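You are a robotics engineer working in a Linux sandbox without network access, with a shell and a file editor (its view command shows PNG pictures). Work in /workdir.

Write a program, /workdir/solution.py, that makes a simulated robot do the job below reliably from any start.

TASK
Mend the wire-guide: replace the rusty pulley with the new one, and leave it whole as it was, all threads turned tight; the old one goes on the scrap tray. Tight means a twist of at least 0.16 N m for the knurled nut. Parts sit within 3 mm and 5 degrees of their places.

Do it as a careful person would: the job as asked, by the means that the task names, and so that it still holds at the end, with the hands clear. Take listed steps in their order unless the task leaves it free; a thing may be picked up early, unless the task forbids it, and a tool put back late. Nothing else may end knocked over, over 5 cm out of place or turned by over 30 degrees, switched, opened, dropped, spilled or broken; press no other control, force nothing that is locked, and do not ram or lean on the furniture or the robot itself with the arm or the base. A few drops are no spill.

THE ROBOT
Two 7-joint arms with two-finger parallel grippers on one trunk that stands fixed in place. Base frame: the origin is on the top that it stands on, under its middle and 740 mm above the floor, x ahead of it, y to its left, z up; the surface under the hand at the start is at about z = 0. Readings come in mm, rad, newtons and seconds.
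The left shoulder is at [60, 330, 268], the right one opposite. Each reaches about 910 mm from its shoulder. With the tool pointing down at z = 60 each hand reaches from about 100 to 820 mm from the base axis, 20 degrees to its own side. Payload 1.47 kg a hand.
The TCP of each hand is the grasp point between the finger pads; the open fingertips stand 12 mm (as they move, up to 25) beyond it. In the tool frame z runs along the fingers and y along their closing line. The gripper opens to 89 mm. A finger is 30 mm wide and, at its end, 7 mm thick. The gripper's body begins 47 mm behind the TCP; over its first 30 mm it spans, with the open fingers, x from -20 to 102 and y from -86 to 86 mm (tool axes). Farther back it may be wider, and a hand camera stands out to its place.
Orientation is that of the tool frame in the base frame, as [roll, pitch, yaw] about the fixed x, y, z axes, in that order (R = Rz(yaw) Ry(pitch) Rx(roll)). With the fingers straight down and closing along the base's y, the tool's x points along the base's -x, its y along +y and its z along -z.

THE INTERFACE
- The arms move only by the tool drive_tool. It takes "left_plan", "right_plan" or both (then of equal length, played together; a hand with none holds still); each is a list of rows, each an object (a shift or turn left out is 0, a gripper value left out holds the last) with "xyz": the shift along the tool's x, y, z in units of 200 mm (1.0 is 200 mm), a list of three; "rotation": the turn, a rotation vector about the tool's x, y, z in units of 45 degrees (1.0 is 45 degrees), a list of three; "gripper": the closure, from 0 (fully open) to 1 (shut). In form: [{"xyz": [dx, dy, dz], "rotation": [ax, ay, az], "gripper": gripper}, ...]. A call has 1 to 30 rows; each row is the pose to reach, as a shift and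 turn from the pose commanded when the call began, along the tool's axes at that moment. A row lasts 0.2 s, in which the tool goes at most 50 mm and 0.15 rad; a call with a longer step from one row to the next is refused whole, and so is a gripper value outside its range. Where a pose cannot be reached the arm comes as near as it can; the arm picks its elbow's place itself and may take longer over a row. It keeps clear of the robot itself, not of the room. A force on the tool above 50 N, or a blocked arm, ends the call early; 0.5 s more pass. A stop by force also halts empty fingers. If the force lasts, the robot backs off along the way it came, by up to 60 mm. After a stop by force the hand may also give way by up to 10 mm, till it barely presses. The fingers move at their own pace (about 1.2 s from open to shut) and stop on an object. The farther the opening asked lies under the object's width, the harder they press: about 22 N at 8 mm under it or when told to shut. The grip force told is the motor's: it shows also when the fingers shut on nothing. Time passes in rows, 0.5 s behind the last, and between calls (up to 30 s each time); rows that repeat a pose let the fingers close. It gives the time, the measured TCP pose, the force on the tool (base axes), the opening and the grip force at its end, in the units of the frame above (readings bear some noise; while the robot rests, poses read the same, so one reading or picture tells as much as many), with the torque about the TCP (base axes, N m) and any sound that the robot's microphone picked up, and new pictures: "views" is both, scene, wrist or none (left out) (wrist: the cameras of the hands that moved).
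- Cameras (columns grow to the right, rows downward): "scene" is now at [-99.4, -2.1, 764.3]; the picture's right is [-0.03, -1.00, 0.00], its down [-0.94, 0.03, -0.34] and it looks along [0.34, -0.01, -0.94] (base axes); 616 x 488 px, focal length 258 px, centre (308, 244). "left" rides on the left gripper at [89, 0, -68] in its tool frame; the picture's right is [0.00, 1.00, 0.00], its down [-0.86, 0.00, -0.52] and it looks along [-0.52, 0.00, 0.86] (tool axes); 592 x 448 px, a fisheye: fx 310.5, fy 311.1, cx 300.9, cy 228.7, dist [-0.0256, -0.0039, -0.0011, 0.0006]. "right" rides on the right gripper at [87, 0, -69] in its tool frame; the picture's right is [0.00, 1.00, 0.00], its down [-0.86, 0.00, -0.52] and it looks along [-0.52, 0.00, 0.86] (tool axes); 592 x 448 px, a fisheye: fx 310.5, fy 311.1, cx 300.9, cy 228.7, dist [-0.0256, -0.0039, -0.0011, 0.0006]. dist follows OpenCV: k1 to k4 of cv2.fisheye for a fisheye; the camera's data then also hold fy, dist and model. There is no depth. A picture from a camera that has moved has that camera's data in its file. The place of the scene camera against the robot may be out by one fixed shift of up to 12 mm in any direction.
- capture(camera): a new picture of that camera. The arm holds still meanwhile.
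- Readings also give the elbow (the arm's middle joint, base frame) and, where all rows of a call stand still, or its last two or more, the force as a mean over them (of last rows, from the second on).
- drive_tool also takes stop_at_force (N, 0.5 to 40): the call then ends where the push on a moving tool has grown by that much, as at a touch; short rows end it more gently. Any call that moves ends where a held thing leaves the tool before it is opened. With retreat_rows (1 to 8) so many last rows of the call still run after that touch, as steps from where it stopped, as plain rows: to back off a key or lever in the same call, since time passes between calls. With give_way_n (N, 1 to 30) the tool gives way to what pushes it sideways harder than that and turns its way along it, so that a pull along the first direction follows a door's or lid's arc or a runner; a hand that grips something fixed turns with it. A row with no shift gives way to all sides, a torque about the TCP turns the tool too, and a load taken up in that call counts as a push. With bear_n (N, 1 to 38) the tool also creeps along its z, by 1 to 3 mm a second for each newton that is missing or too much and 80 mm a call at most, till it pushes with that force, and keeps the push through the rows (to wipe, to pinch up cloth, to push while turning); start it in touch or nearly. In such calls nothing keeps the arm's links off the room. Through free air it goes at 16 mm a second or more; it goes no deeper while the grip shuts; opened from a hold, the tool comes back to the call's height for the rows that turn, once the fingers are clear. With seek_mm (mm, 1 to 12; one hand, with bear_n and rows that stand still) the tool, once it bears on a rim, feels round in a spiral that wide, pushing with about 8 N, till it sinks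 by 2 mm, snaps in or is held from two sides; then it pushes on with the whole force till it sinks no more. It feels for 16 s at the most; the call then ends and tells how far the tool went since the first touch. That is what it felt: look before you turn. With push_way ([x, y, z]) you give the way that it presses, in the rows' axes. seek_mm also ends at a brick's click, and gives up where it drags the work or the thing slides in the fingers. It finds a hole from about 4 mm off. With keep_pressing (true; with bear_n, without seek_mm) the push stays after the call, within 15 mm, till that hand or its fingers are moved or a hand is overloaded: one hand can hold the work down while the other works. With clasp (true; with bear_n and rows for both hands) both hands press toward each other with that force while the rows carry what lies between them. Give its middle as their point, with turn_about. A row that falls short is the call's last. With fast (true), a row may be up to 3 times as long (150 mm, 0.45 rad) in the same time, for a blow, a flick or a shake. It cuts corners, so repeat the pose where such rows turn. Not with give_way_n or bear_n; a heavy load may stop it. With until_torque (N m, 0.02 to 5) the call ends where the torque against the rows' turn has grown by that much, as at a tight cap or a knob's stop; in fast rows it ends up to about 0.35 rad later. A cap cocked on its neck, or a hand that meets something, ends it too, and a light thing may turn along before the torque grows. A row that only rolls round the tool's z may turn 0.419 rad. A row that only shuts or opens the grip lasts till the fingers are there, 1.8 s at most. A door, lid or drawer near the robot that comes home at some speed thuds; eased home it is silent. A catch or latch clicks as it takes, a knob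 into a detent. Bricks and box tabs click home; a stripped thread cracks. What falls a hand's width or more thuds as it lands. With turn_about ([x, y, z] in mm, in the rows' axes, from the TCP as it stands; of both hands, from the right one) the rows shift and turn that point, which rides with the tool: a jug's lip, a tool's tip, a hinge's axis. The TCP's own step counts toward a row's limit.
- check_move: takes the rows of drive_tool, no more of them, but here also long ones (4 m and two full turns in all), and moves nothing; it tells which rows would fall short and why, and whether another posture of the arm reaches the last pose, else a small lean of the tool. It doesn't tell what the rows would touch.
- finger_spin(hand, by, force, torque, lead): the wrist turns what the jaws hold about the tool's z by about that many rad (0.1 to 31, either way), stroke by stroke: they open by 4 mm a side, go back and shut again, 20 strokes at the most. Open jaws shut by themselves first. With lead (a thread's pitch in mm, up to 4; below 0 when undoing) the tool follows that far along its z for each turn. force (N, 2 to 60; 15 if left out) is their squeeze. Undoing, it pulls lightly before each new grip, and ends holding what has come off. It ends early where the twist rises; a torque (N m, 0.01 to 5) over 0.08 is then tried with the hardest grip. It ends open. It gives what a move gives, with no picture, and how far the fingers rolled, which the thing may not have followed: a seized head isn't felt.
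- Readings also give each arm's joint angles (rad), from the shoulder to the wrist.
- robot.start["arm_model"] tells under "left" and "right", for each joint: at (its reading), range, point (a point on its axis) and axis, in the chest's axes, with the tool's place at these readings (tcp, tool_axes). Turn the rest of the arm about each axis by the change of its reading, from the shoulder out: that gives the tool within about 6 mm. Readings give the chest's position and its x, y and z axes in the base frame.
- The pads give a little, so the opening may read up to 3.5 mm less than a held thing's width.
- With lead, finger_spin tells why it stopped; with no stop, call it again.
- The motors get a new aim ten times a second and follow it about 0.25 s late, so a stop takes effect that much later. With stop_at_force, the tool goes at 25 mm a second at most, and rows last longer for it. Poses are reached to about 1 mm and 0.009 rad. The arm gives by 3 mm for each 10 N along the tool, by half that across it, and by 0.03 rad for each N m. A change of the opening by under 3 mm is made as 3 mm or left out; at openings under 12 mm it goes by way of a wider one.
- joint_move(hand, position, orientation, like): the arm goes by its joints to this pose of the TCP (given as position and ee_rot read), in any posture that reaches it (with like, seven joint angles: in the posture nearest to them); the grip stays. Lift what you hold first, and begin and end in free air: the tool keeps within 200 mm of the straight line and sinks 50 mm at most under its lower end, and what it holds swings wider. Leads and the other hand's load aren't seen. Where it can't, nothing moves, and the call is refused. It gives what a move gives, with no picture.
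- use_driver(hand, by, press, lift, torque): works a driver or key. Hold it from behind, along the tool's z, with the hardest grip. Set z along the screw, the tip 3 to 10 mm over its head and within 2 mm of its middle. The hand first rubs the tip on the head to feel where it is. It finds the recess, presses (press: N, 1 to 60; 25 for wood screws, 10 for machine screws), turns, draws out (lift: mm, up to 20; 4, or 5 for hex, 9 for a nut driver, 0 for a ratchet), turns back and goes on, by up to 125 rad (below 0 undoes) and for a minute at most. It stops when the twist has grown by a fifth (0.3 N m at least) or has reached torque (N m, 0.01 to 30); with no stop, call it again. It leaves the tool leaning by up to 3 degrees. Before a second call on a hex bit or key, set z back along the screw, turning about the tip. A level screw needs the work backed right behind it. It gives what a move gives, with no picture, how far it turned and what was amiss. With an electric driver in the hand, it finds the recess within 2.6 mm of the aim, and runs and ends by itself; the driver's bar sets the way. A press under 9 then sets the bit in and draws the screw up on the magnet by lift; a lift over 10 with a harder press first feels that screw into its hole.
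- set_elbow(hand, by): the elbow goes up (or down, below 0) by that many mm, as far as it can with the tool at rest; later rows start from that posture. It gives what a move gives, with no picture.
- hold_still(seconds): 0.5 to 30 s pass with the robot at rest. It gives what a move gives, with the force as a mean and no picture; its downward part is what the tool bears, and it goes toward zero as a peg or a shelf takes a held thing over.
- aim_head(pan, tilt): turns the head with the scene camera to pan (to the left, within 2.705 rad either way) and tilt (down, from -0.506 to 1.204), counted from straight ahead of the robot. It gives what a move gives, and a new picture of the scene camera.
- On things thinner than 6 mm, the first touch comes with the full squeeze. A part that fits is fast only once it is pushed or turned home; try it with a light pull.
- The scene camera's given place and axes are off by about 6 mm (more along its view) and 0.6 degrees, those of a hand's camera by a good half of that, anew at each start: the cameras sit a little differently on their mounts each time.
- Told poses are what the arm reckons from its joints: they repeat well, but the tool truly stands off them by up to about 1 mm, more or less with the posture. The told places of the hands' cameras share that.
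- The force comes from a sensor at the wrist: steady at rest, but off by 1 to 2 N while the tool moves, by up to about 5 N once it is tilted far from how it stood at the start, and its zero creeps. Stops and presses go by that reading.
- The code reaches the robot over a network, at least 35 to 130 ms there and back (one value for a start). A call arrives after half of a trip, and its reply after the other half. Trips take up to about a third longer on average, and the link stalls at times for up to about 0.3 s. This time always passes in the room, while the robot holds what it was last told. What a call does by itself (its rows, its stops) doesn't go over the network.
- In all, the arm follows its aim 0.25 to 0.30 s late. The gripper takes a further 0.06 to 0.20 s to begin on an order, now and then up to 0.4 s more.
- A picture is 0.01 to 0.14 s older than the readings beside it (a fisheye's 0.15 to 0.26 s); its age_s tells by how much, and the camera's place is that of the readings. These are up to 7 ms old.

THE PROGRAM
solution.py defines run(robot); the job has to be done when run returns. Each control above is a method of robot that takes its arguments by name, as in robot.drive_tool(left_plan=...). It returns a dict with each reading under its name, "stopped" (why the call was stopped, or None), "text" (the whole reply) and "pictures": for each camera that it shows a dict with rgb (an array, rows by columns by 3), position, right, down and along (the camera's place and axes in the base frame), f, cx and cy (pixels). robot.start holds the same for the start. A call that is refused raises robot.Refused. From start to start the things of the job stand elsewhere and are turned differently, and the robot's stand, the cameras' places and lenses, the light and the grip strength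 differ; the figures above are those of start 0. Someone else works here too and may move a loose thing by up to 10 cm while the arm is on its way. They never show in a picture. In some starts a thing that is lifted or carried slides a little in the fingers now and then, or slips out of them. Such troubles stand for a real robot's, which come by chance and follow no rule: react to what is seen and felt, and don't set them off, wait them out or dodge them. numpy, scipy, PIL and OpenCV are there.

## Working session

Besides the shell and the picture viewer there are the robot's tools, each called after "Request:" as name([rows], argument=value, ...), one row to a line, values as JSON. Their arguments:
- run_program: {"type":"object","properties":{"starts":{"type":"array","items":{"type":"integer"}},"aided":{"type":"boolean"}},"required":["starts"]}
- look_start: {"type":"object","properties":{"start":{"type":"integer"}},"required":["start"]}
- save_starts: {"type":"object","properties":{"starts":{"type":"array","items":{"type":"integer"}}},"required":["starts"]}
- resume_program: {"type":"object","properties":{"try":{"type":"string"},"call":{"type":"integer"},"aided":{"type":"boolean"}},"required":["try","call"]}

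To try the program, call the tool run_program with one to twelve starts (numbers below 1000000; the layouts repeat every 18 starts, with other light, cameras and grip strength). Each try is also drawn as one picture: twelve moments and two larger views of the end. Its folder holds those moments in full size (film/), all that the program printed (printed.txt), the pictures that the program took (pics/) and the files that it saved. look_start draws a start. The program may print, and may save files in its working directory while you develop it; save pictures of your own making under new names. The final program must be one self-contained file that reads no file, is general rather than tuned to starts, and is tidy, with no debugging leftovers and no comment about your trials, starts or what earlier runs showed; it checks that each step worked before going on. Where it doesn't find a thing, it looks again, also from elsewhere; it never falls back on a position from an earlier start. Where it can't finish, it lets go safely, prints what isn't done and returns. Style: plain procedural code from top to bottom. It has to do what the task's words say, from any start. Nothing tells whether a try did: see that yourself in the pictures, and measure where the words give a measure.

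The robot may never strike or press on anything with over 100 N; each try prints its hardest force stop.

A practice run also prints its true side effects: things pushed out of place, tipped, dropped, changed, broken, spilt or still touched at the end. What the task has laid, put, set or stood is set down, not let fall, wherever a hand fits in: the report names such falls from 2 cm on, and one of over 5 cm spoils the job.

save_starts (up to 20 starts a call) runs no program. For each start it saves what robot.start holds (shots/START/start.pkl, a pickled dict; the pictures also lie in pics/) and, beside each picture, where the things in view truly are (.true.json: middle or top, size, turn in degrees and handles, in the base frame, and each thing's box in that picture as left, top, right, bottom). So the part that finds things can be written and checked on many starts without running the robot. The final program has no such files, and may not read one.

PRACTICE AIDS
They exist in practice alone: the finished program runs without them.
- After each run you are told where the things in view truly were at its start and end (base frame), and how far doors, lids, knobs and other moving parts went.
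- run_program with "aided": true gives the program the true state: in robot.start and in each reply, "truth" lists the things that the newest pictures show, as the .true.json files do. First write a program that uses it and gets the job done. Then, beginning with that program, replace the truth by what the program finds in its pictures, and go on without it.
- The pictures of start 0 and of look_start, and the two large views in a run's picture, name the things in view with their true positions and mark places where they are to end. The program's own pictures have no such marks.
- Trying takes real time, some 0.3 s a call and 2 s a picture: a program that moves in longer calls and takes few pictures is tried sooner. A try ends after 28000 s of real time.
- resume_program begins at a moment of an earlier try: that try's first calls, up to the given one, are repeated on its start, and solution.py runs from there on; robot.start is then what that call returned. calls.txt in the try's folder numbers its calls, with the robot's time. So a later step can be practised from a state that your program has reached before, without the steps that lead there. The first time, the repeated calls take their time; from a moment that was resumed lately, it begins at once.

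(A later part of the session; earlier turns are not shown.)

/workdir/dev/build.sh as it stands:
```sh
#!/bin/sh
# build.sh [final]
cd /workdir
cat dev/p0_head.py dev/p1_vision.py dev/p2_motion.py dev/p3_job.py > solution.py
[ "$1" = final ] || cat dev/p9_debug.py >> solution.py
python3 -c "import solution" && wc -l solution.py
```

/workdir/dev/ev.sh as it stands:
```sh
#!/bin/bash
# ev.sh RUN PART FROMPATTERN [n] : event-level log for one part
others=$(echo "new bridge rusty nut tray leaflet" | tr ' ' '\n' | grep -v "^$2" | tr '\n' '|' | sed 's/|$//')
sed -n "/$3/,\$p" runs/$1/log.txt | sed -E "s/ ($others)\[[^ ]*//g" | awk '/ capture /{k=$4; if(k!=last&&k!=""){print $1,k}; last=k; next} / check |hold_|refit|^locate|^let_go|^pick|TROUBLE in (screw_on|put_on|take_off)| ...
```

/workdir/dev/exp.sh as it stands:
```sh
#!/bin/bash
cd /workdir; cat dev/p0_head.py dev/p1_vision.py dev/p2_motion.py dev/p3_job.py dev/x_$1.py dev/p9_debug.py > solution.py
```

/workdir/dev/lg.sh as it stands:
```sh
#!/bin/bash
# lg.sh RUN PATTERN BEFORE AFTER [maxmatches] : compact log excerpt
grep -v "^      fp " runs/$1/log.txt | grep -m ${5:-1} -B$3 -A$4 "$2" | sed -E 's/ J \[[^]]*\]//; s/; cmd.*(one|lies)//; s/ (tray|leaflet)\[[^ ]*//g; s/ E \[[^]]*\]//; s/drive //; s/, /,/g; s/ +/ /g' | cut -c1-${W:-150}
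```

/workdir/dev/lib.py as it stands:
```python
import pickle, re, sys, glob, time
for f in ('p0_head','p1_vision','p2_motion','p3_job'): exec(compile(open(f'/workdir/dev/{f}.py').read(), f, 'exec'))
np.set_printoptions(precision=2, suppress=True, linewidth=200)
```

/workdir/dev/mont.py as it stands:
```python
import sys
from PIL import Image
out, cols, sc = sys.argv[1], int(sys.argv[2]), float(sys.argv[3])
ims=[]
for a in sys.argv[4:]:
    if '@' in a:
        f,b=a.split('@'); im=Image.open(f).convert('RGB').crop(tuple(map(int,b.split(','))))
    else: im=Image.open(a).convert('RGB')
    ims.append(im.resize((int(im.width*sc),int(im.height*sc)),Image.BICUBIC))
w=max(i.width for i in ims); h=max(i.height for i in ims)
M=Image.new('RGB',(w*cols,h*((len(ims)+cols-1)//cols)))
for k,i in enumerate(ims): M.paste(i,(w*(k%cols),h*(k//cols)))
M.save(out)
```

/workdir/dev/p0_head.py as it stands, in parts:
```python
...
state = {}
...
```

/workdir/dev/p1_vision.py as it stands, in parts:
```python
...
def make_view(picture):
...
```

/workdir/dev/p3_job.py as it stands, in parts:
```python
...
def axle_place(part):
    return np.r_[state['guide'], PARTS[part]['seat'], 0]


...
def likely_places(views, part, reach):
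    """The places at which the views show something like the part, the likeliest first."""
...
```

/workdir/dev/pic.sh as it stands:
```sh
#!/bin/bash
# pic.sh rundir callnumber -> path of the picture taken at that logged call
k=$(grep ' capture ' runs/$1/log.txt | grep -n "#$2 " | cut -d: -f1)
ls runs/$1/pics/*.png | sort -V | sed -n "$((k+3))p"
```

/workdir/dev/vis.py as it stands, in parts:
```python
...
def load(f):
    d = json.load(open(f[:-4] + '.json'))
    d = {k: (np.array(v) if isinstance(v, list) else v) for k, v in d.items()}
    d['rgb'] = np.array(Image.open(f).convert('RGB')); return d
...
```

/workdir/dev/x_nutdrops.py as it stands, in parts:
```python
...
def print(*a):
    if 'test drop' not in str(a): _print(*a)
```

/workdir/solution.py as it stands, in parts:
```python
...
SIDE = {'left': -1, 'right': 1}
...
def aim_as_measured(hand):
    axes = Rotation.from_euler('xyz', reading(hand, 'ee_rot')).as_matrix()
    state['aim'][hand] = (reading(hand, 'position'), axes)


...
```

```bash
cd /workdir; grep -n "search nut\|sight nut\|TROUBLE in search" runs/032_start321/log.txt | tail -32 | head -14 | cut -c1-120; grep -n " capture " runs/032_start321/log.txt | grep "nut\[13" | head -5 | sed -E 's/ (new|rusty|bridge|leaflet)\[[^ ]*//g' | cut -c1-150; echo;  grep -n "search nut\|sight nut\|TROUBLE in search" runs/032_start307/log.txt | tail -10 | cut -c1-120;  grep -n " capture " runs/032_start307/log.txt | grep "nut\[61" | head -5 | sed -E 's/ (new|rusty|bridge|leaflet)\[[^ ]*//g' | cut -c1-150
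```

```text
1760:    sight nut 3 0.27 [ 416.79 -374.09    0.      0.      0.  ]
1761:TROUBLE in search the nut is not to be seen
1769:search nut
1978:    sight nut 3 0.16 [ 417.2  -389.31    2.8     0.      0.89]
1989:    sight nut 3 0.24 [193.8  -45.03   0.    46.     0.89]
2002:    sight nut 3 0.36 [ 126.98 -132.07    1.2     0.      0.89]
2036:    sight nut 3 0.39 [ 127.14 -132.19    1.2     0.      0.89]
2049:    sight nut 3 0.29 [ 416.16 -382.74    0.      8.      0.  ]
2081:    sight nut 3 0.17 [ 420.25 -346.44    3.      0.      0.89]
2082:TROUBLE in search the nut is not to be seen
2090:search nut
2299:    sight nut 3 0.15 [ 416.98 -392.32    2.8     0.      0.89]
2313:    sight nut 3 0.37 [ 127.59 -132.13    1.2     0.      0.89]
2347:    sight nut 3 0.28 [ 417.48 -396.36    0.      0.      3.14]
579:  #623 capture right nut[133,-128,17]-124/121 tray[68,-160,14]-163/0
583:  #632 capture right nut[133,-128,17]-124/121 tray[68,-160,14]-163/0
585:  #637 capture right nut[133,-128,17]-124/121 tray[68,-160,14]-163/0
997:  #1051 capture right nut[133,-128,17]-124/121 tray[68,-160,14]-163/0
999:  #1056 capture right nut[133,-128,17]-124/121 tray[68,-160,14]-163/0

1589:    sight nut 3 0.29 [135.47 431.13  -1.6    0.     0.89]
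1666:    sight nut 3 0.30 [387.62 -54.22   3.2   46.     0.89]
1667:TROUBLE in search the nut is not to be seen
1675:search nut
1715:    sight nut 3 0.22 [422.22 115.02   0.     8.     3.14]
1747:    sight nut 3 0.35 [395.97  85.06  -1.6   46.     1.57]
1780:    sight nut 3 0.29 [135.79 431.67  -1.6    0.     0.89]
1853:    sight nut 3 0.28 [388.08 -53.71   3.2   46.     0.89]
1863:    sight nut 3 0.32 [131.46 446.94   0.     0.     0.89]
1864:TROUBLE in search the nut is not to be seen
259:  #270 capture left nut[612,297,14]77/93 tray[399,328,14]-130/0
261:  #275 capture left nut[612,297,14]77/93 tray[399,328,14]-130/0
263:  #280 capture left nut[612,297,14]77/93 tray[399,328,14]-130/0
315:  #337 capture left nut[612,297,14]77/93 tray[399,328,14]-130/0
317:  #342 capture left nut[612,297,14]77/93 tray[399,328,14]-130/0
```

```bash
cd /workdir && cat dev/vis.py | head -30; sed -n 250,420p runs/032_start307/log.txt | grep -E "capture|sight|search|find_leaflet" | sed -E 's/ (new|rusty|bridge|leaflet|tray)\[[^ ]*//g' | cut -c1-100 | head -40
```

```text
import numpy as np, cv2, json, glob
from PIL import Image
def load(f):
    d = json.load(open(f[:-4] + '.json'))
    d = {k: (np.array(v) if isinstance(v, list) else v) for k, v in d.items()}
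    d['rgb'] = np.array(Image.open(f).convert('RGB')); return d
def project(pic, pts):
    c = (np.asarray(pts, float) - pic['position']) @ np.array([pic['right'], pic['down'], pic['along']]).T
    r = np.maximum(np.hypot(c[..., 0], c[..., 1]), 1e-9)
    t = np.arctan2(r, c[..., 2])
    if 'dist' in pic:
        k = pic['dist']; t2 = t * t
        s = t * (1 + t2 * (k[0] + t2 * (k[1] + t2 * (k[2] + t2 * k[3])))) / r
    else:
        s = np.tan(np.minimum(t, 1.5)) / r
    return np.stack([pic['cx'] + pic['f'] * s * c[..., 0], pic['cy'] + pic.get('fy', pic['f']) * s * c[..., 1]], -1)
def rect(pic, x0, x1, y0, y1, z, ppm):
    X, Y = np.meshgrid(np.arange(x0, x1, 1 / ppm), np.arange(y0, y1, 1 / ppm))
    uv = project(pic, np.stack([X, Y, np.full_like(X, z)], -1)).astype(np.float32)
    return cv2.remap(pic['rgb'], uv[..., 0], uv[..., 1], cv2.INTER_CUBIC)
def grid(im, x0, y0, ppm, step):
    im = im.copy()
    for x in np.arange(np.ceil(x0 / step) * step, x0 + im.shape[1] / ppm, step):
        for y in np.arange(np.ceil(y0 / step) * step, y0 + im.shape[0] / ppm, step):
            cv2.circle(im, (int(round((x - x0) * ppm)), int(round((y - y0) * ppm))), 1, (0, 255, 0), -1)
    return im
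def truth(s):
    T = {}
    for t in json.load(open(f'/workdir/shots/{s % 18}/pics/000_scene.true.json'))['things']: T.setdefault(t['name'], t)
    return T
search nut
  #270 capture left nut[612,297,14]77/93
  #275 capture left nut[612,297,14]77/93
  #280 capture left nut[612,297,14]77/93
  #337 capture left nut[612,297,14]77/93
  #342 capture left nut[612,297,14]77/93
  #347 capture left nut[612,297,14]77/93
    sight nut 3 0.31 [421.72 111.86   0.     8.     3.14]
  #377 capture left nut[612,297,14]77/93
  #382 capture left nut[612,297,14]77/93
  #387 capture left nut[612,297,14]77/93
    sight nut 3 0.37 [395.58  84.93  -1.6   46.     1.57]
  #396 capture left nut[612,297,14]77/93
  #399 capture left nut[612,297,14]77/93
  #402 capture left nut[612,297,14]77/93
  #408 capture right nut[612,297,14]77/93
  #411 capture right nut[612,297,14]77/93
  #414 capture right nut[612,297,14]77/93
    find_leaflet -> 0.63 [305.99  -2.81   3.2 ]
  #423 capture right nut[612,297,14]77/93
  #428 capture right nut[612,297,14]77/93
  #433 capture right nut[612,297,14]77/93
    sight nut 3 0.31 [384.17 -56.47   1.2   46.     0.89]
  #445 capture left nut[612,297,14]77/93
  #450 capture left nut[612,297,14]77/93
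  #455 capture left nut[612,297,14]77/93
    sight nut 3 0.27 [130.81 446.55   0.     0.     0.89]
```

View /workdir/runs/032_start307/map.png

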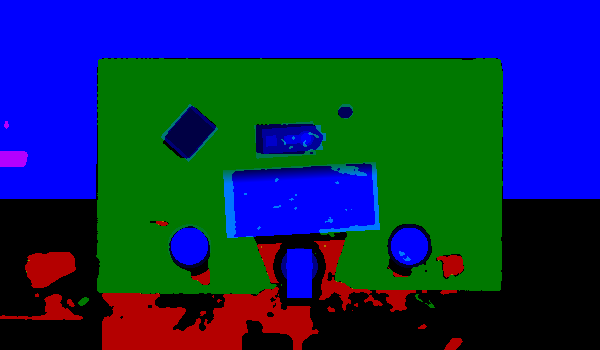

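```bash
cd /workdir && python3 dev/mont.py /tmp/m.png 2 1.2 $(for n in 399 402 270 275; do dev/pic.sh 032_start307 $n; done)
```

```text
(no output)
```

View /tmp/m.png

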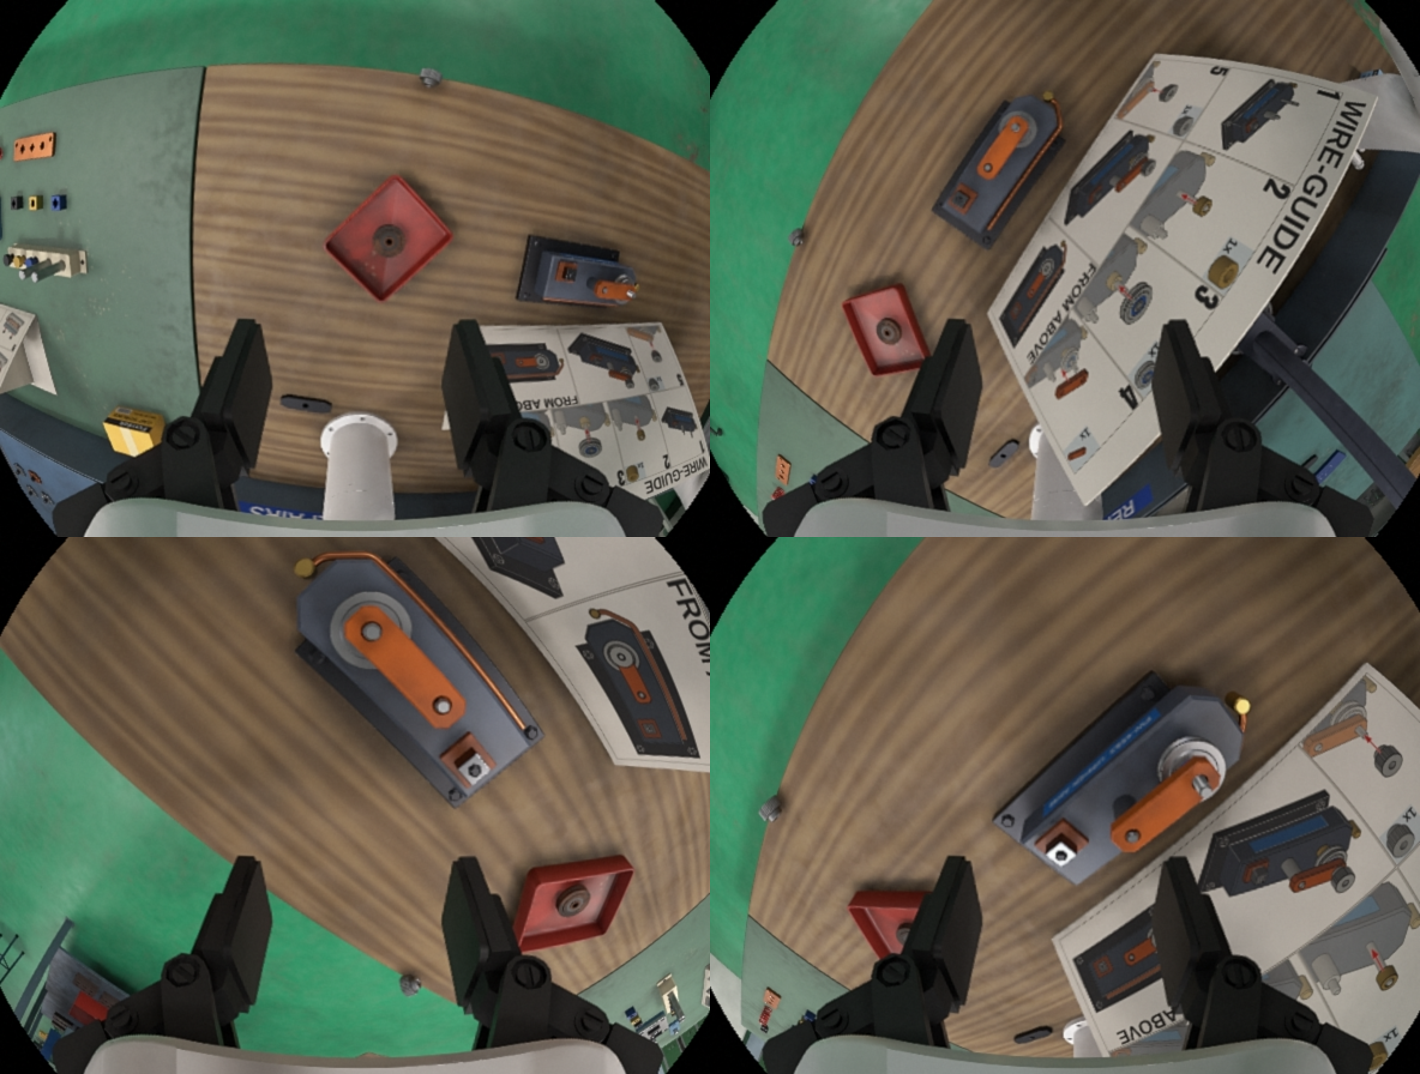

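```bash
cd /workdir && cat > dev/t_rank.py <<'E'
exec(open('/workdir/dev/lib.py').read())
import subprocess; sys.path.insert(0,'dev'); from vis import load
run='032_start307'
state.update(pickle.load(open(f'runs/{run}/state.pkl','rb'))); state['tried']=[]
state['at']['new pulley']=axle_place('new pulley'); state['at']['rusty pulley']=np.r_[state['tray'],4,0]
for calls,reach in (((270,275,280),300),((396,399,402,408,411,414),450)):
    views=[dict(make_view(load(subprocess.getoutput(f'dev/pic.sh {run} {n}'))),doubt=5) for n in calls]
    print([tuple(int(v) for v in p[:2]) for p in likely_places(views,'nut',reach)[:12]])
E
time python3 dev/t_rank.py
```

```text
[(424, 113), (614, 288), (390, 78), (373, -37), (313, -153), (120, 345), (339, 109), (367, 109), (282, 194), (300, -121), (332, -28), (289, 43)]
[(133, 445), (385, -59), (606, 295), (391, 76), (133, 419), (129, 388), (12, -127), (-83, 436), (-16, -505), (27, -423), (22, -484), (7, -267)]
real	0m31.481s
user	0m31.544s
sys	0m0.162s
```

```bash
cd /workdir && dev/build.sh
```

```text
1620 solution.py
```

Request:
run_program(starts=[411,420,421,422,423,424,425,426,427,428,429,430], aided=true)

```text
start 411: the program ran to its end; ended at 901 s after 699 calls; force stops 0; side effects: none; picture: runs/034_start411/film.png
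truly, at the start (base frame, mm): new pulley middle [92.0, 49.0, 7.0], turned 70.0 degrees; pulley bridge middle [170.0, 44.0, 77.0], turned -90.0 degrees; knurled nut middle [170.0, 70.0, 92.0], turned -90.0 degrees; rusty pulley middle [170.0, 70.0, 65.0], turned -90.0 degrees; scrap tray middle [69.0, -159.0, 14.0], turned -163.0 degrees; leaflet middle [382.0, 69.0, 133.0], turned -103.0 degrees
truly, at the end (base frame, mm): new pulley middle [170.0, 70.0, 65.0], turned 165.0 degrees; pulley bridge middle [170.0, 44.0, 77.0], turned -90.0 degrees; knurled nut middle [170.0, 70.0, 92.0], turned -20.0 degrees; rusty pulley middle [69.0, -161.0, 11.0], turned -99.0 degrees; scrap tray middle [69.0, -159.0, 14.0], turned -163.0 degrees; leaflet middle [382.0, 69.0, 133.0], turned -103.0 degrees
Could not put the new pulley on: the new pulley slipped out of the fingers
Could not put the new pulley on: the fingers missed the new pulley
Could not put the new pulley on: the new pulley slipped out of the fingers
Could not screw the nut on tight: the nut slipped out of the fingers
Could not screw the nut on tight: the left arm did not get where it was sent
The wire-guide is mended; the nut was turned to 0.26 N m.
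calls 699 t 901.0 cpu 70 elbow 386.0 fmax 4

start 420: the program ran to its end; ended at 501 s after 343 calls; force stops 0; side effects: none; picture: runs/034_start420/film.png
truly, at the start (base frame, mm): new pulley middle [224.0, 117.0, 7.0], turned 76.0 degrees; pulley bridge middle [170.0, 44.0, 77.0], turned -90.0 degrees; knurled nut middle [170.0, 70.0, 92.0], turned -90.0 degrees; rusty pulley middle [170.0, 70.0, 65.0], turned -90.0 degrees; scrap tray middle [50.0, -144.0, 14.0], turned 85.0 degrees; leaflet middle [475.0, 116.0, 133.0], turned -85.0 degrees
truly, at the end (base frame, mm): new pulley middle [170.0, 70.0, 65.0], turned 105.0 degrees; pulley bridge middle [170.0, 44.0, 77.0], turned -90.0 degrees; knurled nut middle [170.0, 70.0, 92.0], turned 52.0 degrees; rusty pulley middle [51.0, -145.0, 11.0], turned -130.0 degrees; scrap tray middle [50.0, -144.0, 14.0], turned 85.0 degrees; leaflet middle [475.0, 116.0, 133.0], turned -85.0 degrees
The wire-guide is mended; the nut was turned to 0.26 N m.
calls 343 t 501.1 cpu 17 elbow 507.9 fmax 4

start 421: the program ran to its end; ended at 398 s after 264 calls; force stops 0; side effects: none; picture: runs/034_start421/film.png
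truly, at the start (base frame, mm): new pulley middle [135.0, 166.0, 7.0], turned 85.0 degrees; pulley bridge middle [170.0, 44.0, 77.0], turned -90.0 degrees; knurled nut middle [170.0, 70.0, 92.0], turned -90.0 degrees; rusty pulley middle [170.0, 70.0, 65.0], turned -90.0 degrees; scrap tray middle [75.0, -155.0, 14.0], turned -110.0 degrees; leaflet middle [431.0, 184.0, 133.0], turned -98.0 degrees; clamp strap middle [420.0, -370.0, 6.0], turned -93.0 degrees
truly, at the end (base frame, mm): new pulley middle [170.0, 70.0, 65.0], turned -179.0 degrees; pulley bridge middle [170.0, 44.0, 77.0], turned -90.0 degrees; knurled nut middle [170.0, 70.0, 92.0], turned 66.0 degrees; rusty pulley middle [75.0, -153.0, 11.0], turned -91.0 degrees; scrap tray middle [75.0, -155.0, 14.0], turned -110.0 degrees; leaflet middle [431.0, 184.0, 133.0], turned -98.0 degrees
The wire-guide is mended; the nut was turned to 0.25 N m.
calls 264 t 398.1 cpu 12 elbow 487.1 fmax 3

start 422: the program ran to its end; ended at 428 s after 248 calls; force stops 0; side effects: none; picture: runs/034_start422/film.png
truly, at the start (base frame, mm): new pulley middle [274.0, 150.0, 7.0], turned 87.0 degrees; pulley bridge middle [170.0, 144.0, 77.0], turned -90.0 degrees; knurled nut middle [170.0, 170.0, 92.0], turned -90.0 degrees; rusty pulley middle [170.0, 170.0, 65.0], turned -90.0 degrees; scrap tray middle [164.0, -157.0, 14.0], turned 7.0 degrees; leaflet middle [474.0, 164.0, 133.0], turned -80.0 degrees; guide wheel carton middle [545.0, 600.0, 25.0], turned -82.0 degrees; clamp strap middle [420.0, -270.0, 6.0], turned -93.0 degrees
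truly, at the end (base frame, mm): new pulley middle [170.0, 170.0, 65.0], turned 27.0 degrees; pulley bridge middle [170.0, 144.0, 77.0], turned -90.0 degrees; knurled nut middle [170.0, 170.0, 92.0], turned 4.0 degrees; rusty pulley middle [166.0, -159.0, 11.0], turned -10.0 degrees; scrap tray middle [164.0, -157.0, 14.0], turned 7.0 degrees; leaflet middle [474.0, 164.0, 133.0], turned -80.0 degrees
The wire-guide is mended; the nut was turned to 0.25 N m.
calls 248 t 428.3 cpu 12 elbow 423.0 fmax 4

start 423: the program ran to its end; ended at 443 s after 269 calls; force stops 0; side effects: none; picture: runs/034_start423/film.png
truly, at the start (base frame, mm): new pulley middle [99.0, 128.0, 7.0], turned 11.0 degrees; pulley bridge middle [170.0, 144.0, 77.0], turned -90.0 degrees; knurled nut middle [170.0, 170.0, 92.0], turned -90.0 degrees; rusty pulley middle [170.0, 170.0, 65.0], turned -90.0 degrees; scrap tray middle [136.0, -108.0, 14.0], turned 32.0 degrees; leaflet middle [458.0, 64.0, 133.0], turned -93.0 degrees
truly, at the end (base frame, mm): new pulley middle [170.0, 170.0, 65.0], turned -138.0 degrees; pulley bridge middle [170.0, 144.0, 77.0], turned -89.0 degrees; knurled nut middle [170.0, 170.0, 92.0], turned 51.0 degrees; rusty pulley middle [140.0, -106.0, 11.0], turned 14.0 degrees; scrap tray middle [136.0, -108.0, 14.0], turned 32.0 degrees; leaflet middle [458.0, 64.0, 133.0], turned -93.0 degrees
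The wire-guide is mended; the nut was turned to 0.28 N m.
calls 269 t 442.9 cpu 11 elbow 441.8 fmax 3

start 424: the program ran to its end; ended at 519 s after 516 calls; force stops 0; side effects: none; picture: runs/034_start424/film.png
truly, at the start (base frame, mm): new pulley middle [240.0, 132.0, 7.0], turned 145.0 degrees; pulley bridge middle [170.0, 44.0, 77.0], turned -90.0 degrees; knurled nut middle [170.0, 70.0, 92.0], turned -90.0 degrees; rusty pulley middle [170.0, 70.0, 65.0], turned -90.0 degrees; scrap tray middle [296.0, -255.0, 14.0], turned 92.0 degrees; leaflet middle [455.0, 57.0, 133.0], turned -91.0 degrees; clamp strap middle [420.0, -370.0, 6.0], turned -93.0 degrees
truly, at the end (base frame, mm): new pulley middle [170.0, 70.0, 65.0], turned 174.0 degrees; pulley bridge middle [170.0, 44.0, 77.0], turned -90.0 degrees; knurled nut middle [170.0, 70.0, 92.0], turned 35.0 degrees; rusty pulley middle [298.0, -252.0, 11.0], turned -102.0 degrees; scrap tray middle [296.0, -255.0, 14.0], turned 92.0 degrees; leaflet middle [455.0, 57.0, 133.0], turned -91.0 degrees
Could not put the bridge back: the bridge slipped out of the fingers
The wire-guide is mended; the nut was turned to 0.25 N m.
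calls 516 t 519.1 cpu 52 elbow 509.0 fmax 4

start 425: the program ran to its end; ended at 514 s after 315 calls; force stops 0; side effects: none; picture: runs/034_start425/film.png
truly, at the start (base frame, mm): new pulley middle [121.0, 221.0, 7.0], turned 171.0 degrees; pulley bridge middle [170.0, 44.0, 77.0], turned -90.0 degrees; knurled nut middle [170.0, 70.0, 92.0], turned -90.0 degrees; rusty pulley middle [170.0, 70.0, 65.0], turned -90.0 degrees; scrap tray middle [282.0, -186.0, 14.0], turned 130.0 degrees; leaflet middle [414.0, 153.0, 133.0], turned -103.0 degrees
truly, at the end (base frame, mm): pulley spacer middle [170.0, 70.0, 52.0], turned -90.0 degrees; new pulley middle [170.0, 70.0, 65.0], turned 171.0 degrees; pulley bridge middle [170.0, 44.0, 77.0], turned -89.0 degrees; knurled nut middle [170.0, 70.0, 92.0], turned 36.0 degrees; rusty pulley middle [280.0, -182.0, 11.0], turned -77.0 degrees; scrap tray middle [282.0, -186.0, 14.0], turned 130.0 degrees; leaflet middle [414.0, 153.0, 133.0], turned -103.0 degrees
The wire-guide is mended; the nut was turned to 0.26 N m.
calls 315 t 514.3 cpu 13 elbow 436.9 fmax 4

start 426: the program ran to its end; ended at 541 s after 337 calls; force stops 0; side effects: none; picture: runs/034_start426/film.png
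truly, at the start (base frame, mm): new pulley middle [161.0, 360.0, 7.0], turned -85.0 degrees; pulley bridge middle [170.0, 144.0, 77.0], turned -90.0 degrees; knurled nut middle [170.0, 170.0, 92.0], turned -90.0 degrees; rusty pulley middle [170.0, 170.0, 65.0], turned -90.0 degrees; scrap tray middle [158.0, -142.0, 14.0], turned 21.0 degrees; leaflet middle [468.0, 165.0, 133.0], turned -93.0 degrees; guide wheel carton middle [545.0, 600.0, 25.0], turned -82.0 degrees
truly, at the end (base frame, mm): pulley spacer middle [170.0, 170.0, 52.0], turned -90.0 degrees; new pulley middle [170.0, 170.0, 65.0], turned -78.0 degrees; pulley bridge middle [170.0, 144.0, 77.0], turned -90.0 degrees; knurled nut middle [170.0, 170.0, 92.0], turned 58.0 degrees; rusty pulley middle [162.0, -143.0, 11.0], turned 0.0 degrees; scrap tray middle [158.0, -142.0, 14.0], turned 21.0 degrees; leaflet middle [468.0, 165.0, 133.0], turned -93.0 degrees
Could not put the new pulley on: the new pulley slipped out of the fingers
The wire-guide is mended; the nut was turned to 0.28 N m.
calls 337 t 541.2 cpu 21 elbow 387.0 fmax 3

start 427: the program ran to its end; ended at 647 s after 425 calls; force stops 0; side effects: none; picture: runs/034_start427/film.png
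truly, at the start (base frame, mm): new pulley middle [199.0, 379.0, 7.0], turned 108.0 degrees; pulley bridge middle [170.0, 144.0, 77.0], turned -90.0 degrees; knurled nut middle [170.0, 170.0, 92.0], turned -90.0 degrees; rusty pulley middle [170.0, 170.0, 65.0], turned -90.0 degrees; scrap tray middle [145.0, -88.0, 14.0], turned -64.0 degrees; guide wheel carton middle [545.0, 600.0, 25.0], turned -82.0 degrees; leaflet middle [499.0, 110.0, 133.0], turned -88.0 degrees
truly, at the end (base frame, mm): pulley spacer middle [170.0, 170.0, 52.0], turned -90.0 degrees; new pulley middle [170.0, 170.0, 65.0], turned 123.0 degrees; pulley bridge middle [170.0, 144.0, 77.0], turned 90.0 degrees; knurled nut middle [170.0, 170.0, 92.0], turned 67.0 degrees; rusty pulley middle [145.0, -90.0, 11.0], turned -64.0 degrees; scrap tray middle [145.0, -88.0, 14.0], turned -64.0 degrees; leaflet middle [499.0, 110.0, 133.0], turned -88.0 degrees
Could not put the bridge back: the bridge slipped out of the fingers
The wire-guide is mended; the nut was turned to 0.25 N m.
calls 425 t 647.1 cpu 58 elbow 425.0 fmax 6

start 428: the program ran to its end; ended at 622 s after 473 calls; force stops 0; side effects: none; picture: runs/034_start428/film.png
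truly, at the start (base frame, mm): new pulley middle [83.0, 69.0, 7.0], turned 48.0 degrees; pulley bridge middle [170.0, -156.0, 77.0], turned -90.0 degrees; knurled nut middle [170.0, -130.0, 92.0], turned -90.0 degrees; rusty pulley middle [170.0, -130.0, 65.0], turned -90.0 degrees; scrap tray middle [119.0, -497.0, 14.0], turned 11.0 degrees; leaflet middle [458.0, -216.0, 133.0], turned -94.0 degrees; clamp strap middle [420.0, -570.0, 6.0], turned -93.0 degrees
truly, at the end (base frame, mm): new pulley middle [170.0, -130.0, 65.0], turned -42.0 degrees; pulley bridge middle [170.0, -156.0, 77.0], turned -90.0 degrees; knurled nut middle [170.0, -130.0, 92.0], turned 4.0 degrees; rusty pulley middle [121.0, -498.0, 11.0], turned 173.0 degrees; scrap tray middle [119.0, -497.0, 14.0], turned 11.0 degrees; leaflet middle [458.0, -216.0, 133.0], turned -94.0 degrees
Could not put the rusty pulley on the tray: the right camera did not get views of the rusty pulley that agree
The wire-guide is mended; the nut was turned to 0.26 N m.
calls 473 t 622.2 cpu 25 elbow 455.9 fmax 5

start 429: the program ran to its end; ended at 499 s after 347 calls; force stops 0; side effects: none; picture: runs/034_start429/film.png
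truly, at the start (base frame, mm): new pulley middle [92.0, 49.0, 7.0], turned 70.0 degrees; pulley bridge middle [170.0, 44.0, 77.0], turned -90.0 degrees; knurled nut middle [170.0, 70.0, 92.0], turned -90.0 degrees; rusty pulley middle [170.0, 70.0, 65.0], turned -90.0 degrees; scrap tray middle [69.0, -159.0, 14.0], turned -163.0 degrees; leaflet middle [382.0, 69.0, 133.0], turned -103.0 degrees; clamp strap middle [420.0, -370.0, 6.0], turned -93.0 degrees
truly, at the end (base frame, mm): new pulley middle [170.0, 70.0, 65.0], turned 15.0 degrees; pulley bridge middle [170.0, 44.0, 77.0], turned -90.0 degrees; knurled nut middle [170.0, 70.0, 92.0], turned 18.0 degrees; rusty pulley middle [66.0, -166.0, 11.0], turned -86.0 degrees; scrap tray middle [69.0, -159.0, 14.0], turned -163.0 degrees; leaflet middle [382.0, 69.0, 133.0], turned -103.0 degrees
Could not screw the nut on tight: the fingers missed the nut
The wire-guide is mended; the nut was turned to 0.30 N m.
calls 347 t 498.6 cpu 28 elbow 431.0 fmax 3

start 430: the program ran to its end; ended at 487 s after 337 calls; force stops 0; side effects: none; picture: runs/034_start430/film.png
truly, at the start (base frame, mm): new pulley middle [-3.0, 221.0, 7.0], turned 5.0 degrees; pulley bridge middle [170.0, 44.0, 77.0], turned -90.0 degrees; knurled nut middle [170.0, 70.0, 92.0], turned -90.0 degrees; rusty pulley middle [170.0, 70.0, 65.0], turned -90.0 degrees; scrap tray middle [151.0, -183.0, 14.0], turned -46.0 degrees; leaflet middle [490.0, -15.0, 133.0], turned -88.0 degrees; guide wheel carton middle [545.0, 500.0, 25.0], turned -82.0 degrees
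truly, at the end (base frame, mm): new pulley middle [170.0, 70.0, 65.0], turned 80.0 degrees; pulley bridge middle [170.0, 44.0, 77.0], turned -90.0 degrees; knurled nut middle [170.0, 70.0, 92.0], turned 52.0 degrees; rusty pulley middle [153.0, -180.0, 11.0], turned -105.0 degrees; scrap tray middle [151.0, -183.0, 14.0], turned -46.0 degrees; leaflet middle [490.0, -15.0, 133.0], turned -88.0 degrees
The wire-guide is mended; the nut was turned to 0.28 N m.
calls 337 t 486.9 cpu 13 elbow 466.1 fmax 4
```

```bash
cd /workdir; dev/ev.sh 034_start427 bridge "^put_on bridge" 40; echo ======; dev/ev.sh 034_start428 rusty "^put_on_tray" 36
```

```text
put_on bridge
#221 bridge[293,85,5]-90/0
 found bridge 0.81 [292.78 85.2 1.57 0. 0. ]
 #228 352.0 r 12 [169.4,144.5,139.0] [0.0,1.574] w 6.8 0.0 J [ 1. 0.3 -0.1 -0.2] E [ 97 -236 548] the held thing left the tool
put_on bridge
search bridge
#235 bridge[54,188,5]26/180
 sight bridge 3 0.68 [ 53.54 187.03 0.48 0. 0. ]
 found bridge 0.76 [ 53.34 187.43 0.45 0. 0. ]
lay_aside left right
 #331 468.7 l 9 stop3 [291.9,80.2,29.6] [0.6,-1.829] w 22.1 21.0 J [ 0.9 0.1 -0.5 -0.4] E [134 218 533] TOUCH
 found bridge 0.75 [293.33 83.89 1.31 0. 0. ]
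 found bridge 0.81 [293.73 85.49 1.31 0. 0. ]
#355 bridge[169,144,117]90/180
 sits_well right -> True
slide_on right [169.55 144. 100.6 1.57 0. ] 3.5
 #359 509.6 r 13 stop5 [169.7,143.7,98.5] [-0.002,1.574] w 22.1 20.7 J [ 1.1 0.2 -0.1 -0.2] E [ 100 -218 540] TOUCH
#362 bridge[170,144,77]90/180
 found bridge 0.69 [169.5 144.55 1.57 72. 0. ]
screw_on nut
 found nut 0.88 [293.16 171.94 -1.61 0. 0. ]
 sits_well right -> True
slide_on right [168.9 169.88 110.2 0.52 0. ] 10.2
 #379 530.9 r 8 stop5 [168.6,169.8,116.2] [0.0,0.524] w 28.1 21.2 J [ 1.2 0.1 -0. 0.9] E [ 96 -205 536] TOUCH
run_down right
 tighten right -0.01 -> 0.25
 found nut 0.77 [169.32 170.3 -1.55 82. 0. ]
======
put_on_tray rusty pulley
lay_aside left right
 #157 226.4 l 9 stop3 [229.9,-12.3,24.1] [0.002,-1.569] w 41.6 27.2 J [ 0.8 0.2 -0.1 -0.4] E [112 251 550] TOUCH
#160 rusty[229,-13,7]-91/0
 found rusty pulley 0.70 [230.1 -12.52 -1.57 0. 0. ]
 found rusty pulley 0.59 [233.7 -12.72 -1.57 0. 0. ]
calibrate right rusty pulley
 found rusty pulley 0.68 [233.3 -14.32 -1.57 0. 0. ]
#183 rusty[299,-70,7]-94/0
 found rusty pulley 0.00 [215.3 -35.12 -1.57 0. 0. ]
 found rusty pulley 0.00 [252.3 -33.32 -1.57 0. 0. ]
 found rusty pulley 0.00 [213.1 -32.32 -1.57 0. 0. ]
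TROUBLE in calibrate the right camera did not get views of the rusty pulley that agree
TROUBLE in pick the right camera did not get views of the rusty pulley that agree
put_on_tray rusty pulley
search rusty pulley
 sight rusty pulley 3 0.57 [295.74 -71.35 0. 0. 0. ]
 found rusty pulley 0.69 [299.34 -69.95 0. 0. 0. ]
lay_aside left right
 #299 353.5 l 9 stop3 [299.5,-39.2,25.1] [0.0,-1.047] w 42.1 27.8 J [ 0.9 0.1 -0. -0. ] E [136 223 535] TOUCH
#302 rusty[299,-39,7]-94/0
 found rusty pulley 0.69 [299.4 -38.57 0. 0. 0. ]
 found rusty pulley 0.55 [303. -39.77 0. 0. 0. ]
calibrate right rusty pulley
 found rusty pulley 0.67 [302. -41.37 0. 0. 0. ]
 found rusty pulley 0.59 [299.6 -42.17 0. 0. 0. ]
 found rusty pulley 0.58 [299.24 -36.66 0. 0. 0. ]
 found rusty pulley 0.73 [299.2 -39.18 0. 0. 0. ]
 mount [-2.8 1.88 -4.82 0.25 -0.18 -0.07] [299.38 -38.69 0. 0. 0. ]
 found rusty pulley 0.71 [299.38 -38.89 0. 0. 0. ]
#350 rusty[122,-495,74]173/17
 find_tray [ 121. -495. 0.18] 130 -> 0.75 [ 121. -498. 0.18]
 #353 420.7 r 9 stop3 [125.3,-502.4,31.6] [0.297,-0.868] w 41.1 27.6 J [-0.5 -0.8 -0.5 0.1] E [ -27 -327 551] TOUCH
#356 rusty[121,-498,11]173/0
 found rusty pulley 0.68 [ 120.86 -497.54 -1.68 4. 0. ]
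put_on new pulley
```

```bash
cd /workdir && dev/ev.sh 034_start411 new "^put_on new" 42; echo =====; dev/lg.sh 034_start411 "did not get where" 10 3
```

```text
put_on new pulley
#142 new[92,49,7]70/0
 found new pulley 0.83 [92.77 49.19 0. 0. 0. ]
lay_aside right right
 #149 244.0 r 18 [95.6,47.8,106.3] [-0.297,2.615] w 26.8 0.1 J [ 1.2 0.2 0.5 -1.7] E [ 55 -317 565] the held thing left the tool
TROUBLE in lay_aside the new pulley slipped out of the fingers
put_on new pulley
search new pulley
#157 new[88,38,7]72/0
 sight new pulley 3 0.72 [90.31 39.5 0. 5. 0. ]
 found new pulley 0.79 [88.71 42.7 -0. 5. 0. ]
TROUBLE in pick the fingers missed the new pulley
put_on new pulley
search new pulley
#201 new[64,134,7]71/0
 sight new pulley 3 0.79 [ 63.83 132.61 0. 0. 0. ]
 found new pulley 0.70 [ 65.03 133.41 -0. 0. 0. ]
lay_aside right right
 #244 356.0 r 15 [66.1,133.1,40.7] [0.15,0.0] w 26.8 0.0 J [ 1. 0.5 -0. 1.5] E [ 118 -196 527] the held thing left the tool
TROUBLE in lay_aside the new pulley slipped out of the fingers
put_on new pulley
search new pulley
#251 new[64,128,7]73/0
 sight new pulley 3 0.76 [ 64.22 127.39 0. 0. 0. ]
 found new pulley 0.69 [ 65.02 128.19 -0. 0. 0. ]
lay_aside right right
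 #301 428.4 r 9 stop3 [250.5,128.7,27.2] [0.0,1.049] w 40.9 23.6 J [ 0.7 0.5 -0.3 0.4] E [ 173 -198 509] TOUCH
#304 new[250,130,7]135/0
 found new pulley 0.80 [250.99 129.51 1.05 0. 0. ]
 found new pulley 0.79 [250.99 129.31 1.05 0. 0. ]
#317 new[170,70,118]165/0
 sits_well right -> True
slide_on right [170.63 70.07 82.8 1.57 0. ] 3.5
 #319 445.6 r 7 stop4 [170.8,70.3,117.3] [0.0,1.574] w 40.5 24.0 J [ 0.6 0.7 0. -0.3] E [ 70 -282 562] TOUCH
 #322 451.6 r 5 stop5 [170.3,69.6,82.9] [-0.003,1.574] w 40.5 23.5 J [ 0.6 0.7 -0.1 -0.2] E [ 93 -266 557] TOUCH
#325 new[170,70,65]165/0
 found new pulley 0.61 [170.7 69.53 1.57 58. 0. ]
put_on bridge
 found bridge 0.80 [264.68 258.37 1.57 0. 0. ]
 sits_well right -> True
slide_on right [170.73 44.32 101.5 1.57 0. ] 3.5
 #342 475.3 r 13 stop5 [170.8,44.5,101.0] [0.0,1.573] w 22.0 23.9 J [ 0.6 0.7 0.1 -0.3] E [ 59 -291 563] TOUCH
=====
locate left nut 0.25
 #539 capture left new[170,70,65]165/0 bridge[170,44,77]-90/0 nut[303,-218,14]-164/90 rusty[69,-161,11]-99/0
 found nut 0.61 [ 303. -213.96 -2.88 0. 1.57]
 #540 648.3 l 1 [303.4,-213.7,57.9] [0.0,-1.302] F [0.0,-0.2,-0.1] M -0.01 w 39.1 0.1 
 #541 650.2 l 4 stop6 [302.9,-214.1,26.3] [0.0,-1.3] F [-0.1,-0.1,-0.2] M 0.01 w 39.1 0.0 
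 #542 651.4 l 1 [302.8,-214.1,26.3] [0.0,-1.302] F [-0.3,0.0,0.0] M 0.0 w 27.6 23.9 
 #543 652.6 l 2 stop20 [303.2,-214.1,38.3] [0.0,-1.302] F [0.2,-0.3,-0.7] M -0.01 w 27.6 23.6 
lay_aside left right
 #545 check left row 10: the arm would meet the other arm; sho .. about the base axes)
 #547 656.1 l 13 [334.0,-229.9,66.8] [0.557,-2.289] F [-0.3,-0.3,-1.2] M 0.04 w 27.6 23.6 the arm was blocked (arm near the other arm) stops so far=1
TROUBLE in lay_aside the left arm did not get where it was sent
TROUBLE in screw_on the left arm did not get where it was sent
let_go
 #548 658.5 l 5 stop25 [334.4,-229.1,112.0] [0.557,-2.288] F [-0.1,-0.1,-1.0] M 0.03 w 27.6 24.6 stops so far=1
```

```bash
cd /workdir && cat dev/x_stuck.py; ls runs/033_start411/pics/*.png | sort -V | sed -n '15,19p'; sed -n 105,135p runs/033_start411/calls.txt | tr '\n' ';'; grep -m2 "mount\|survey " runs/034_start411/log.txt; grep -m1 -A3 "mount" runs/034_start411/log.txt | cut -c1-120 | head -2
```

```text
def run(robot):
    state.clear()
    state.update(reply=robot.start, aim={}, mount={}, at={}, held=None, active='left', leaflet=None, lost=set(), fixed=robot_heights())
    h = 'left'; aim_as_measured(h); p = aimed(h)
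    out = heading(p[3]); side = heading(p[3] + np.pi / 2)
    for name, d in dict(none=[0,0,0,0,0], up5=5*UP, up20=20*UP, up50=50*UP, up100=100*UP, down=-10*UP, out10=np.r_[10*out,0,0,0], out30=np.r_[30*out,0,0,0], in5=np.r_[-5*out,0,0,0],
                        in15=np.r_[-15*out,0,0,0], outup=np.r_[20*out,20,0,0], side=np.r_[20*side,0,0,0], side2=np.r_[-20*side,0,0,0], lean=[0,0,0,0,.1], lean2=[0,0,0,0,-.1]).items():
        _w(name, robot.check_move(left_plan=rows_for(h, np.array([p + d])))['text'][:250])
runs/033_start411/pics/097_right.png
runs/033_start411/pics/151_right.png
runs/033_start411/pics/157_right.png
runs/033_start411/pics/172_right.png
runs/033_start411/pics/178_right.png
105 139.0 s drive_tool;106 143.2 s drive_tool;107 145.5 s drive_tool;108 149.2 s drive_tool;109 151.4 s drive_tool;110 155.6 s drive_tool;111 157.8 s drive_tool;112 161.8 s drive_tool;113 164.1 s drive_tool;114 168.1 s drive_tool;115 170.2 s drive_tool;116 171.2 s drive_tool;117 172.2 s drive_tool;118 172.6 s check_move;119 172.7 s check_move;120 176.4 s drive_tool;121 177.2 s drive_tool;122 179.0 s drive_tool;123 180.7 s drive_tool;124 182.4 s drive_tool;125 183.5 s hold_still;126 183.6 s capture;127 183.7 s check_move;128 183.8 s check_move;129 186.2 s drive_tool;130 187.2 s hold_still;131 187.3 s capture;132 188.2 s drive_tool;133 190.1 s drive_tool;134 191.5 s drive_tool;135 193.2 s drive_tool;    survey right [172.07  70.99  -1.6 ] [  70.  -159.     0.3] [287.07  90.66   6.07] [92.17 48.39  0.    0.    0.  ]
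    mount [0.94 1.23 0.46 0.04 0.05 0.02] [170.63  69.75  -1.6   82.     0.  ]
    mount [0.94 1.23 0.46 0.04 0.05 0.02] [170.63  69.75  -1.6   82.     0.  ]
  #58 89.1 drive r 15  [170.4, 43.6, 168.3] [0.002, 2.88] F [0.2, 0.7, 0.3] M 0.01 w 60.0 0.1 J [ 1.   0.3  0.1 -1.7] E 
```

```bash
cd /workdir && sed -n 136,150p runs/033_start411/calls.txt | tr '\n' ';'; python3 - <<'E'
import pickle, zlib, base64, numpy as np
s = pickle.load(open('runs/034_start411/state.pkl','rb'))
blob = base64.b64encode(zlib.compress(pickle.dumps(s))).decode()
open('dev/x_edge.py','w').write(f'''

def survey(robot):
    import pickle, zlib, base64
    state.update(pickle.loads(zlib.decompress(base64.b64decode("{blob}"))))
    state['guide'][:] = (170.6, 69.75, -1.57)
    state['mount']['right'] = np.array([0.94, 1.23, 0.46, 0.04 / 57, 0.05 / 57, 0.02 / 57])
    state['at']['nut'] = np.array([224., 190, 0, 0, 0])
    state['at']['rusty pulley'] = axle_place('rusty pulley')
    state['at']['bridge'] = np.array([190., 60, 1.57, 72, 0])
    state['bridge seat'] = np.array([170.6, 43.75, 1.571, 72, 0])
    state['lost'].add('bridge'); state['active'] = 'right'
    for hand in SIDE: aim_as_measured(hand)
def measure_axle(robot): pass
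_to = take_off
def take_off(robot, part):
    if part != 'nut': _to(robot, part)
''')
E
dev/exp.sh edge; wc -c solution.py
```

```text
136 193.6 s check_move;137 193.7 s check_move;138 195.1 s drive_tool;139 196.6 s drive_tool;140 198.9 s drive_tool;141 199.1 s check_move;142 199.2 s check_move;143 204.7 s drive_tool;144 205.8 s hold_still;145 206.0 s capture;146 206.2 s check_move;147 206.3 s check_move;148 210.3 s drive_tool;149 211.3 s hold_still;150 211.4 s capture;96858 solution.py
```

Request:
resume_program(try="033_start411", call=140, aided=true)

```text
start 411: the program ran to its end; ended at 588 s after 246 calls; force stops 0; side effects: none; picture: runs/035_start411/film.png
truly, at the start (base frame, mm): new pulley middle [92.0, 49.0, 7.0], turned 70.0 degrees; pulley bridge middle [170.0, 44.0, 77.0], turned -90.0 degrees; knurled nut middle [170.0, 70.0, 92.0], turned -90.0 degrees; rusty pulley middle [170.0, 70.0, 65.0], turned -90.0 degrees; scrap tray middle [69.0, -159.0, 14.0], turned -163.0 degrees; leaflet middle [382.0, 69.0, 133.0], turned -103.0 degrees
truly, at the end (base frame, mm): new pulley middle [170.0, 70.0, 65.0], turned 25.0 degrees; pulley bridge middle [170.0, 44.0, 77.0], turned 90.0 degrees; knurled nut middle [170.0, 70.0, 92.0], turned 5.0 degrees; rusty pulley middle [70.0, -158.0, 11.0], turned -106.0 degrees; scrap tray middle [69.0, -159.0, 14.0], turned -163.0 degrees; leaflet middle [391.0, 66.0, 133.0], turned -103.0 degrees
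Could not screw the nut on tight: the nut slipped out of the fingers
The wire-guide is mended; the nut was turned to 0.25 N m.
calls 246 t 587.8 cpu 52 elbow 327.0 fmax 4
```

```bash
cd /workdir; dev/ev.sh 035_start411 leaflet "^take_off" 60 | grep -v "found\|slide_on\|sits"; grep -c . runs/035_start411/log.txt
```

```text
take_off nut
take_off bridge
search bridge
#5 leaflet[387,68,133]-103/0
 sight bridge 3 0.67 [271.27 121.36 -2.46 0. 1.57]
lay_aside right right
 #47 291.1 r 9 stop3 [495.2,-320.1,22.0] [-1.051,0.797] w 76.0 23.2 J [ 1.4 -1.9 0.7 -2.4] E [ 75 -621 327] TOUCH
#50 leaflet[751,-330,133]90/0
put_on_tray rusty pulley
#67 leaflet[391,66,133]-103/0
 find_tray [ 70. -159. 0.3] 130 -> 0.81 [ 70. -156. 0.3]
 #70 325.7 r 9 stop3 [70.7,-152.9,31.4] [0.299,1.344] w 41.6 24.4 J [ 0.7 0.9 0.6 -0.3] E [ -45 -366 543] TOUCH
put_on new pulley
lay_aside right right
 #92 353.1 r 9 stop3 [250.9,129.6,27.9] [-0.302,1.312] w 41.2 23.8 J [ 1.4 -0.1 0.5 -0.6] E [ 98 -186 526] TOUCH
 #112 373.5 r 20 stop5 [170.6,69.7,103.4] [-0.004,1.569] w 41.6 24.2 J [ 1.6 -0.3 0. -0.3] E [ 74 -274 560] TOUCH
 #114 377.6 r 15 stop8 [170.7,69.7,82.4] [-0.004,1.569] w 41.6 23.3 J [ 1.6 -0.3 0. -0.3] E [ 73 -260 557] TOUCH
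put_on bridge
#123 leaflet[751,-330,133]90/0
#132 leaflet[391,66,133]-103/0
 #136 411.3 r 13 stop5 [170.5,44.4,97.9] [0.002,1.571] w 22.0 23.9 J [ 1.4 -0.2 -0. -0.3] E [ 72 -292 563] TOUCH
screw_on nut
 #151 425.1 r 12 [203.4,141.9,105.6] [0.0,1.305] w 12.3 0.1 J [ 1.4 -0.1 0. -0.1] E [ 86 -212 539] the held thing left the tool
screw_on nut
search nut
 sight nut 3 0.90 [216.66 170.76 0. 0. 0. ]
 #198 481.9 r 7 stop4 [170.6,70.4,116.4] [0.002,1.308] w 26.8 24.0 J [ 1.4 -0.1 -0. 0. ] E [ 72 -282 561] TOUCH
 #200 483.8 r 9 stop5 [170.6,70.4,116.4] [0.002,1.308] w 26.8 23.9 J [ 1.4 -0.1 -0. 0. ] E [ 73 -282 561] TOUCH
run_down right
 tighten right 0.0 -> 0.25
227
```

```bash
cd /workdir && rm dev/x_edge.py && dev/build.sh
```

```text
1620 solution.py
```

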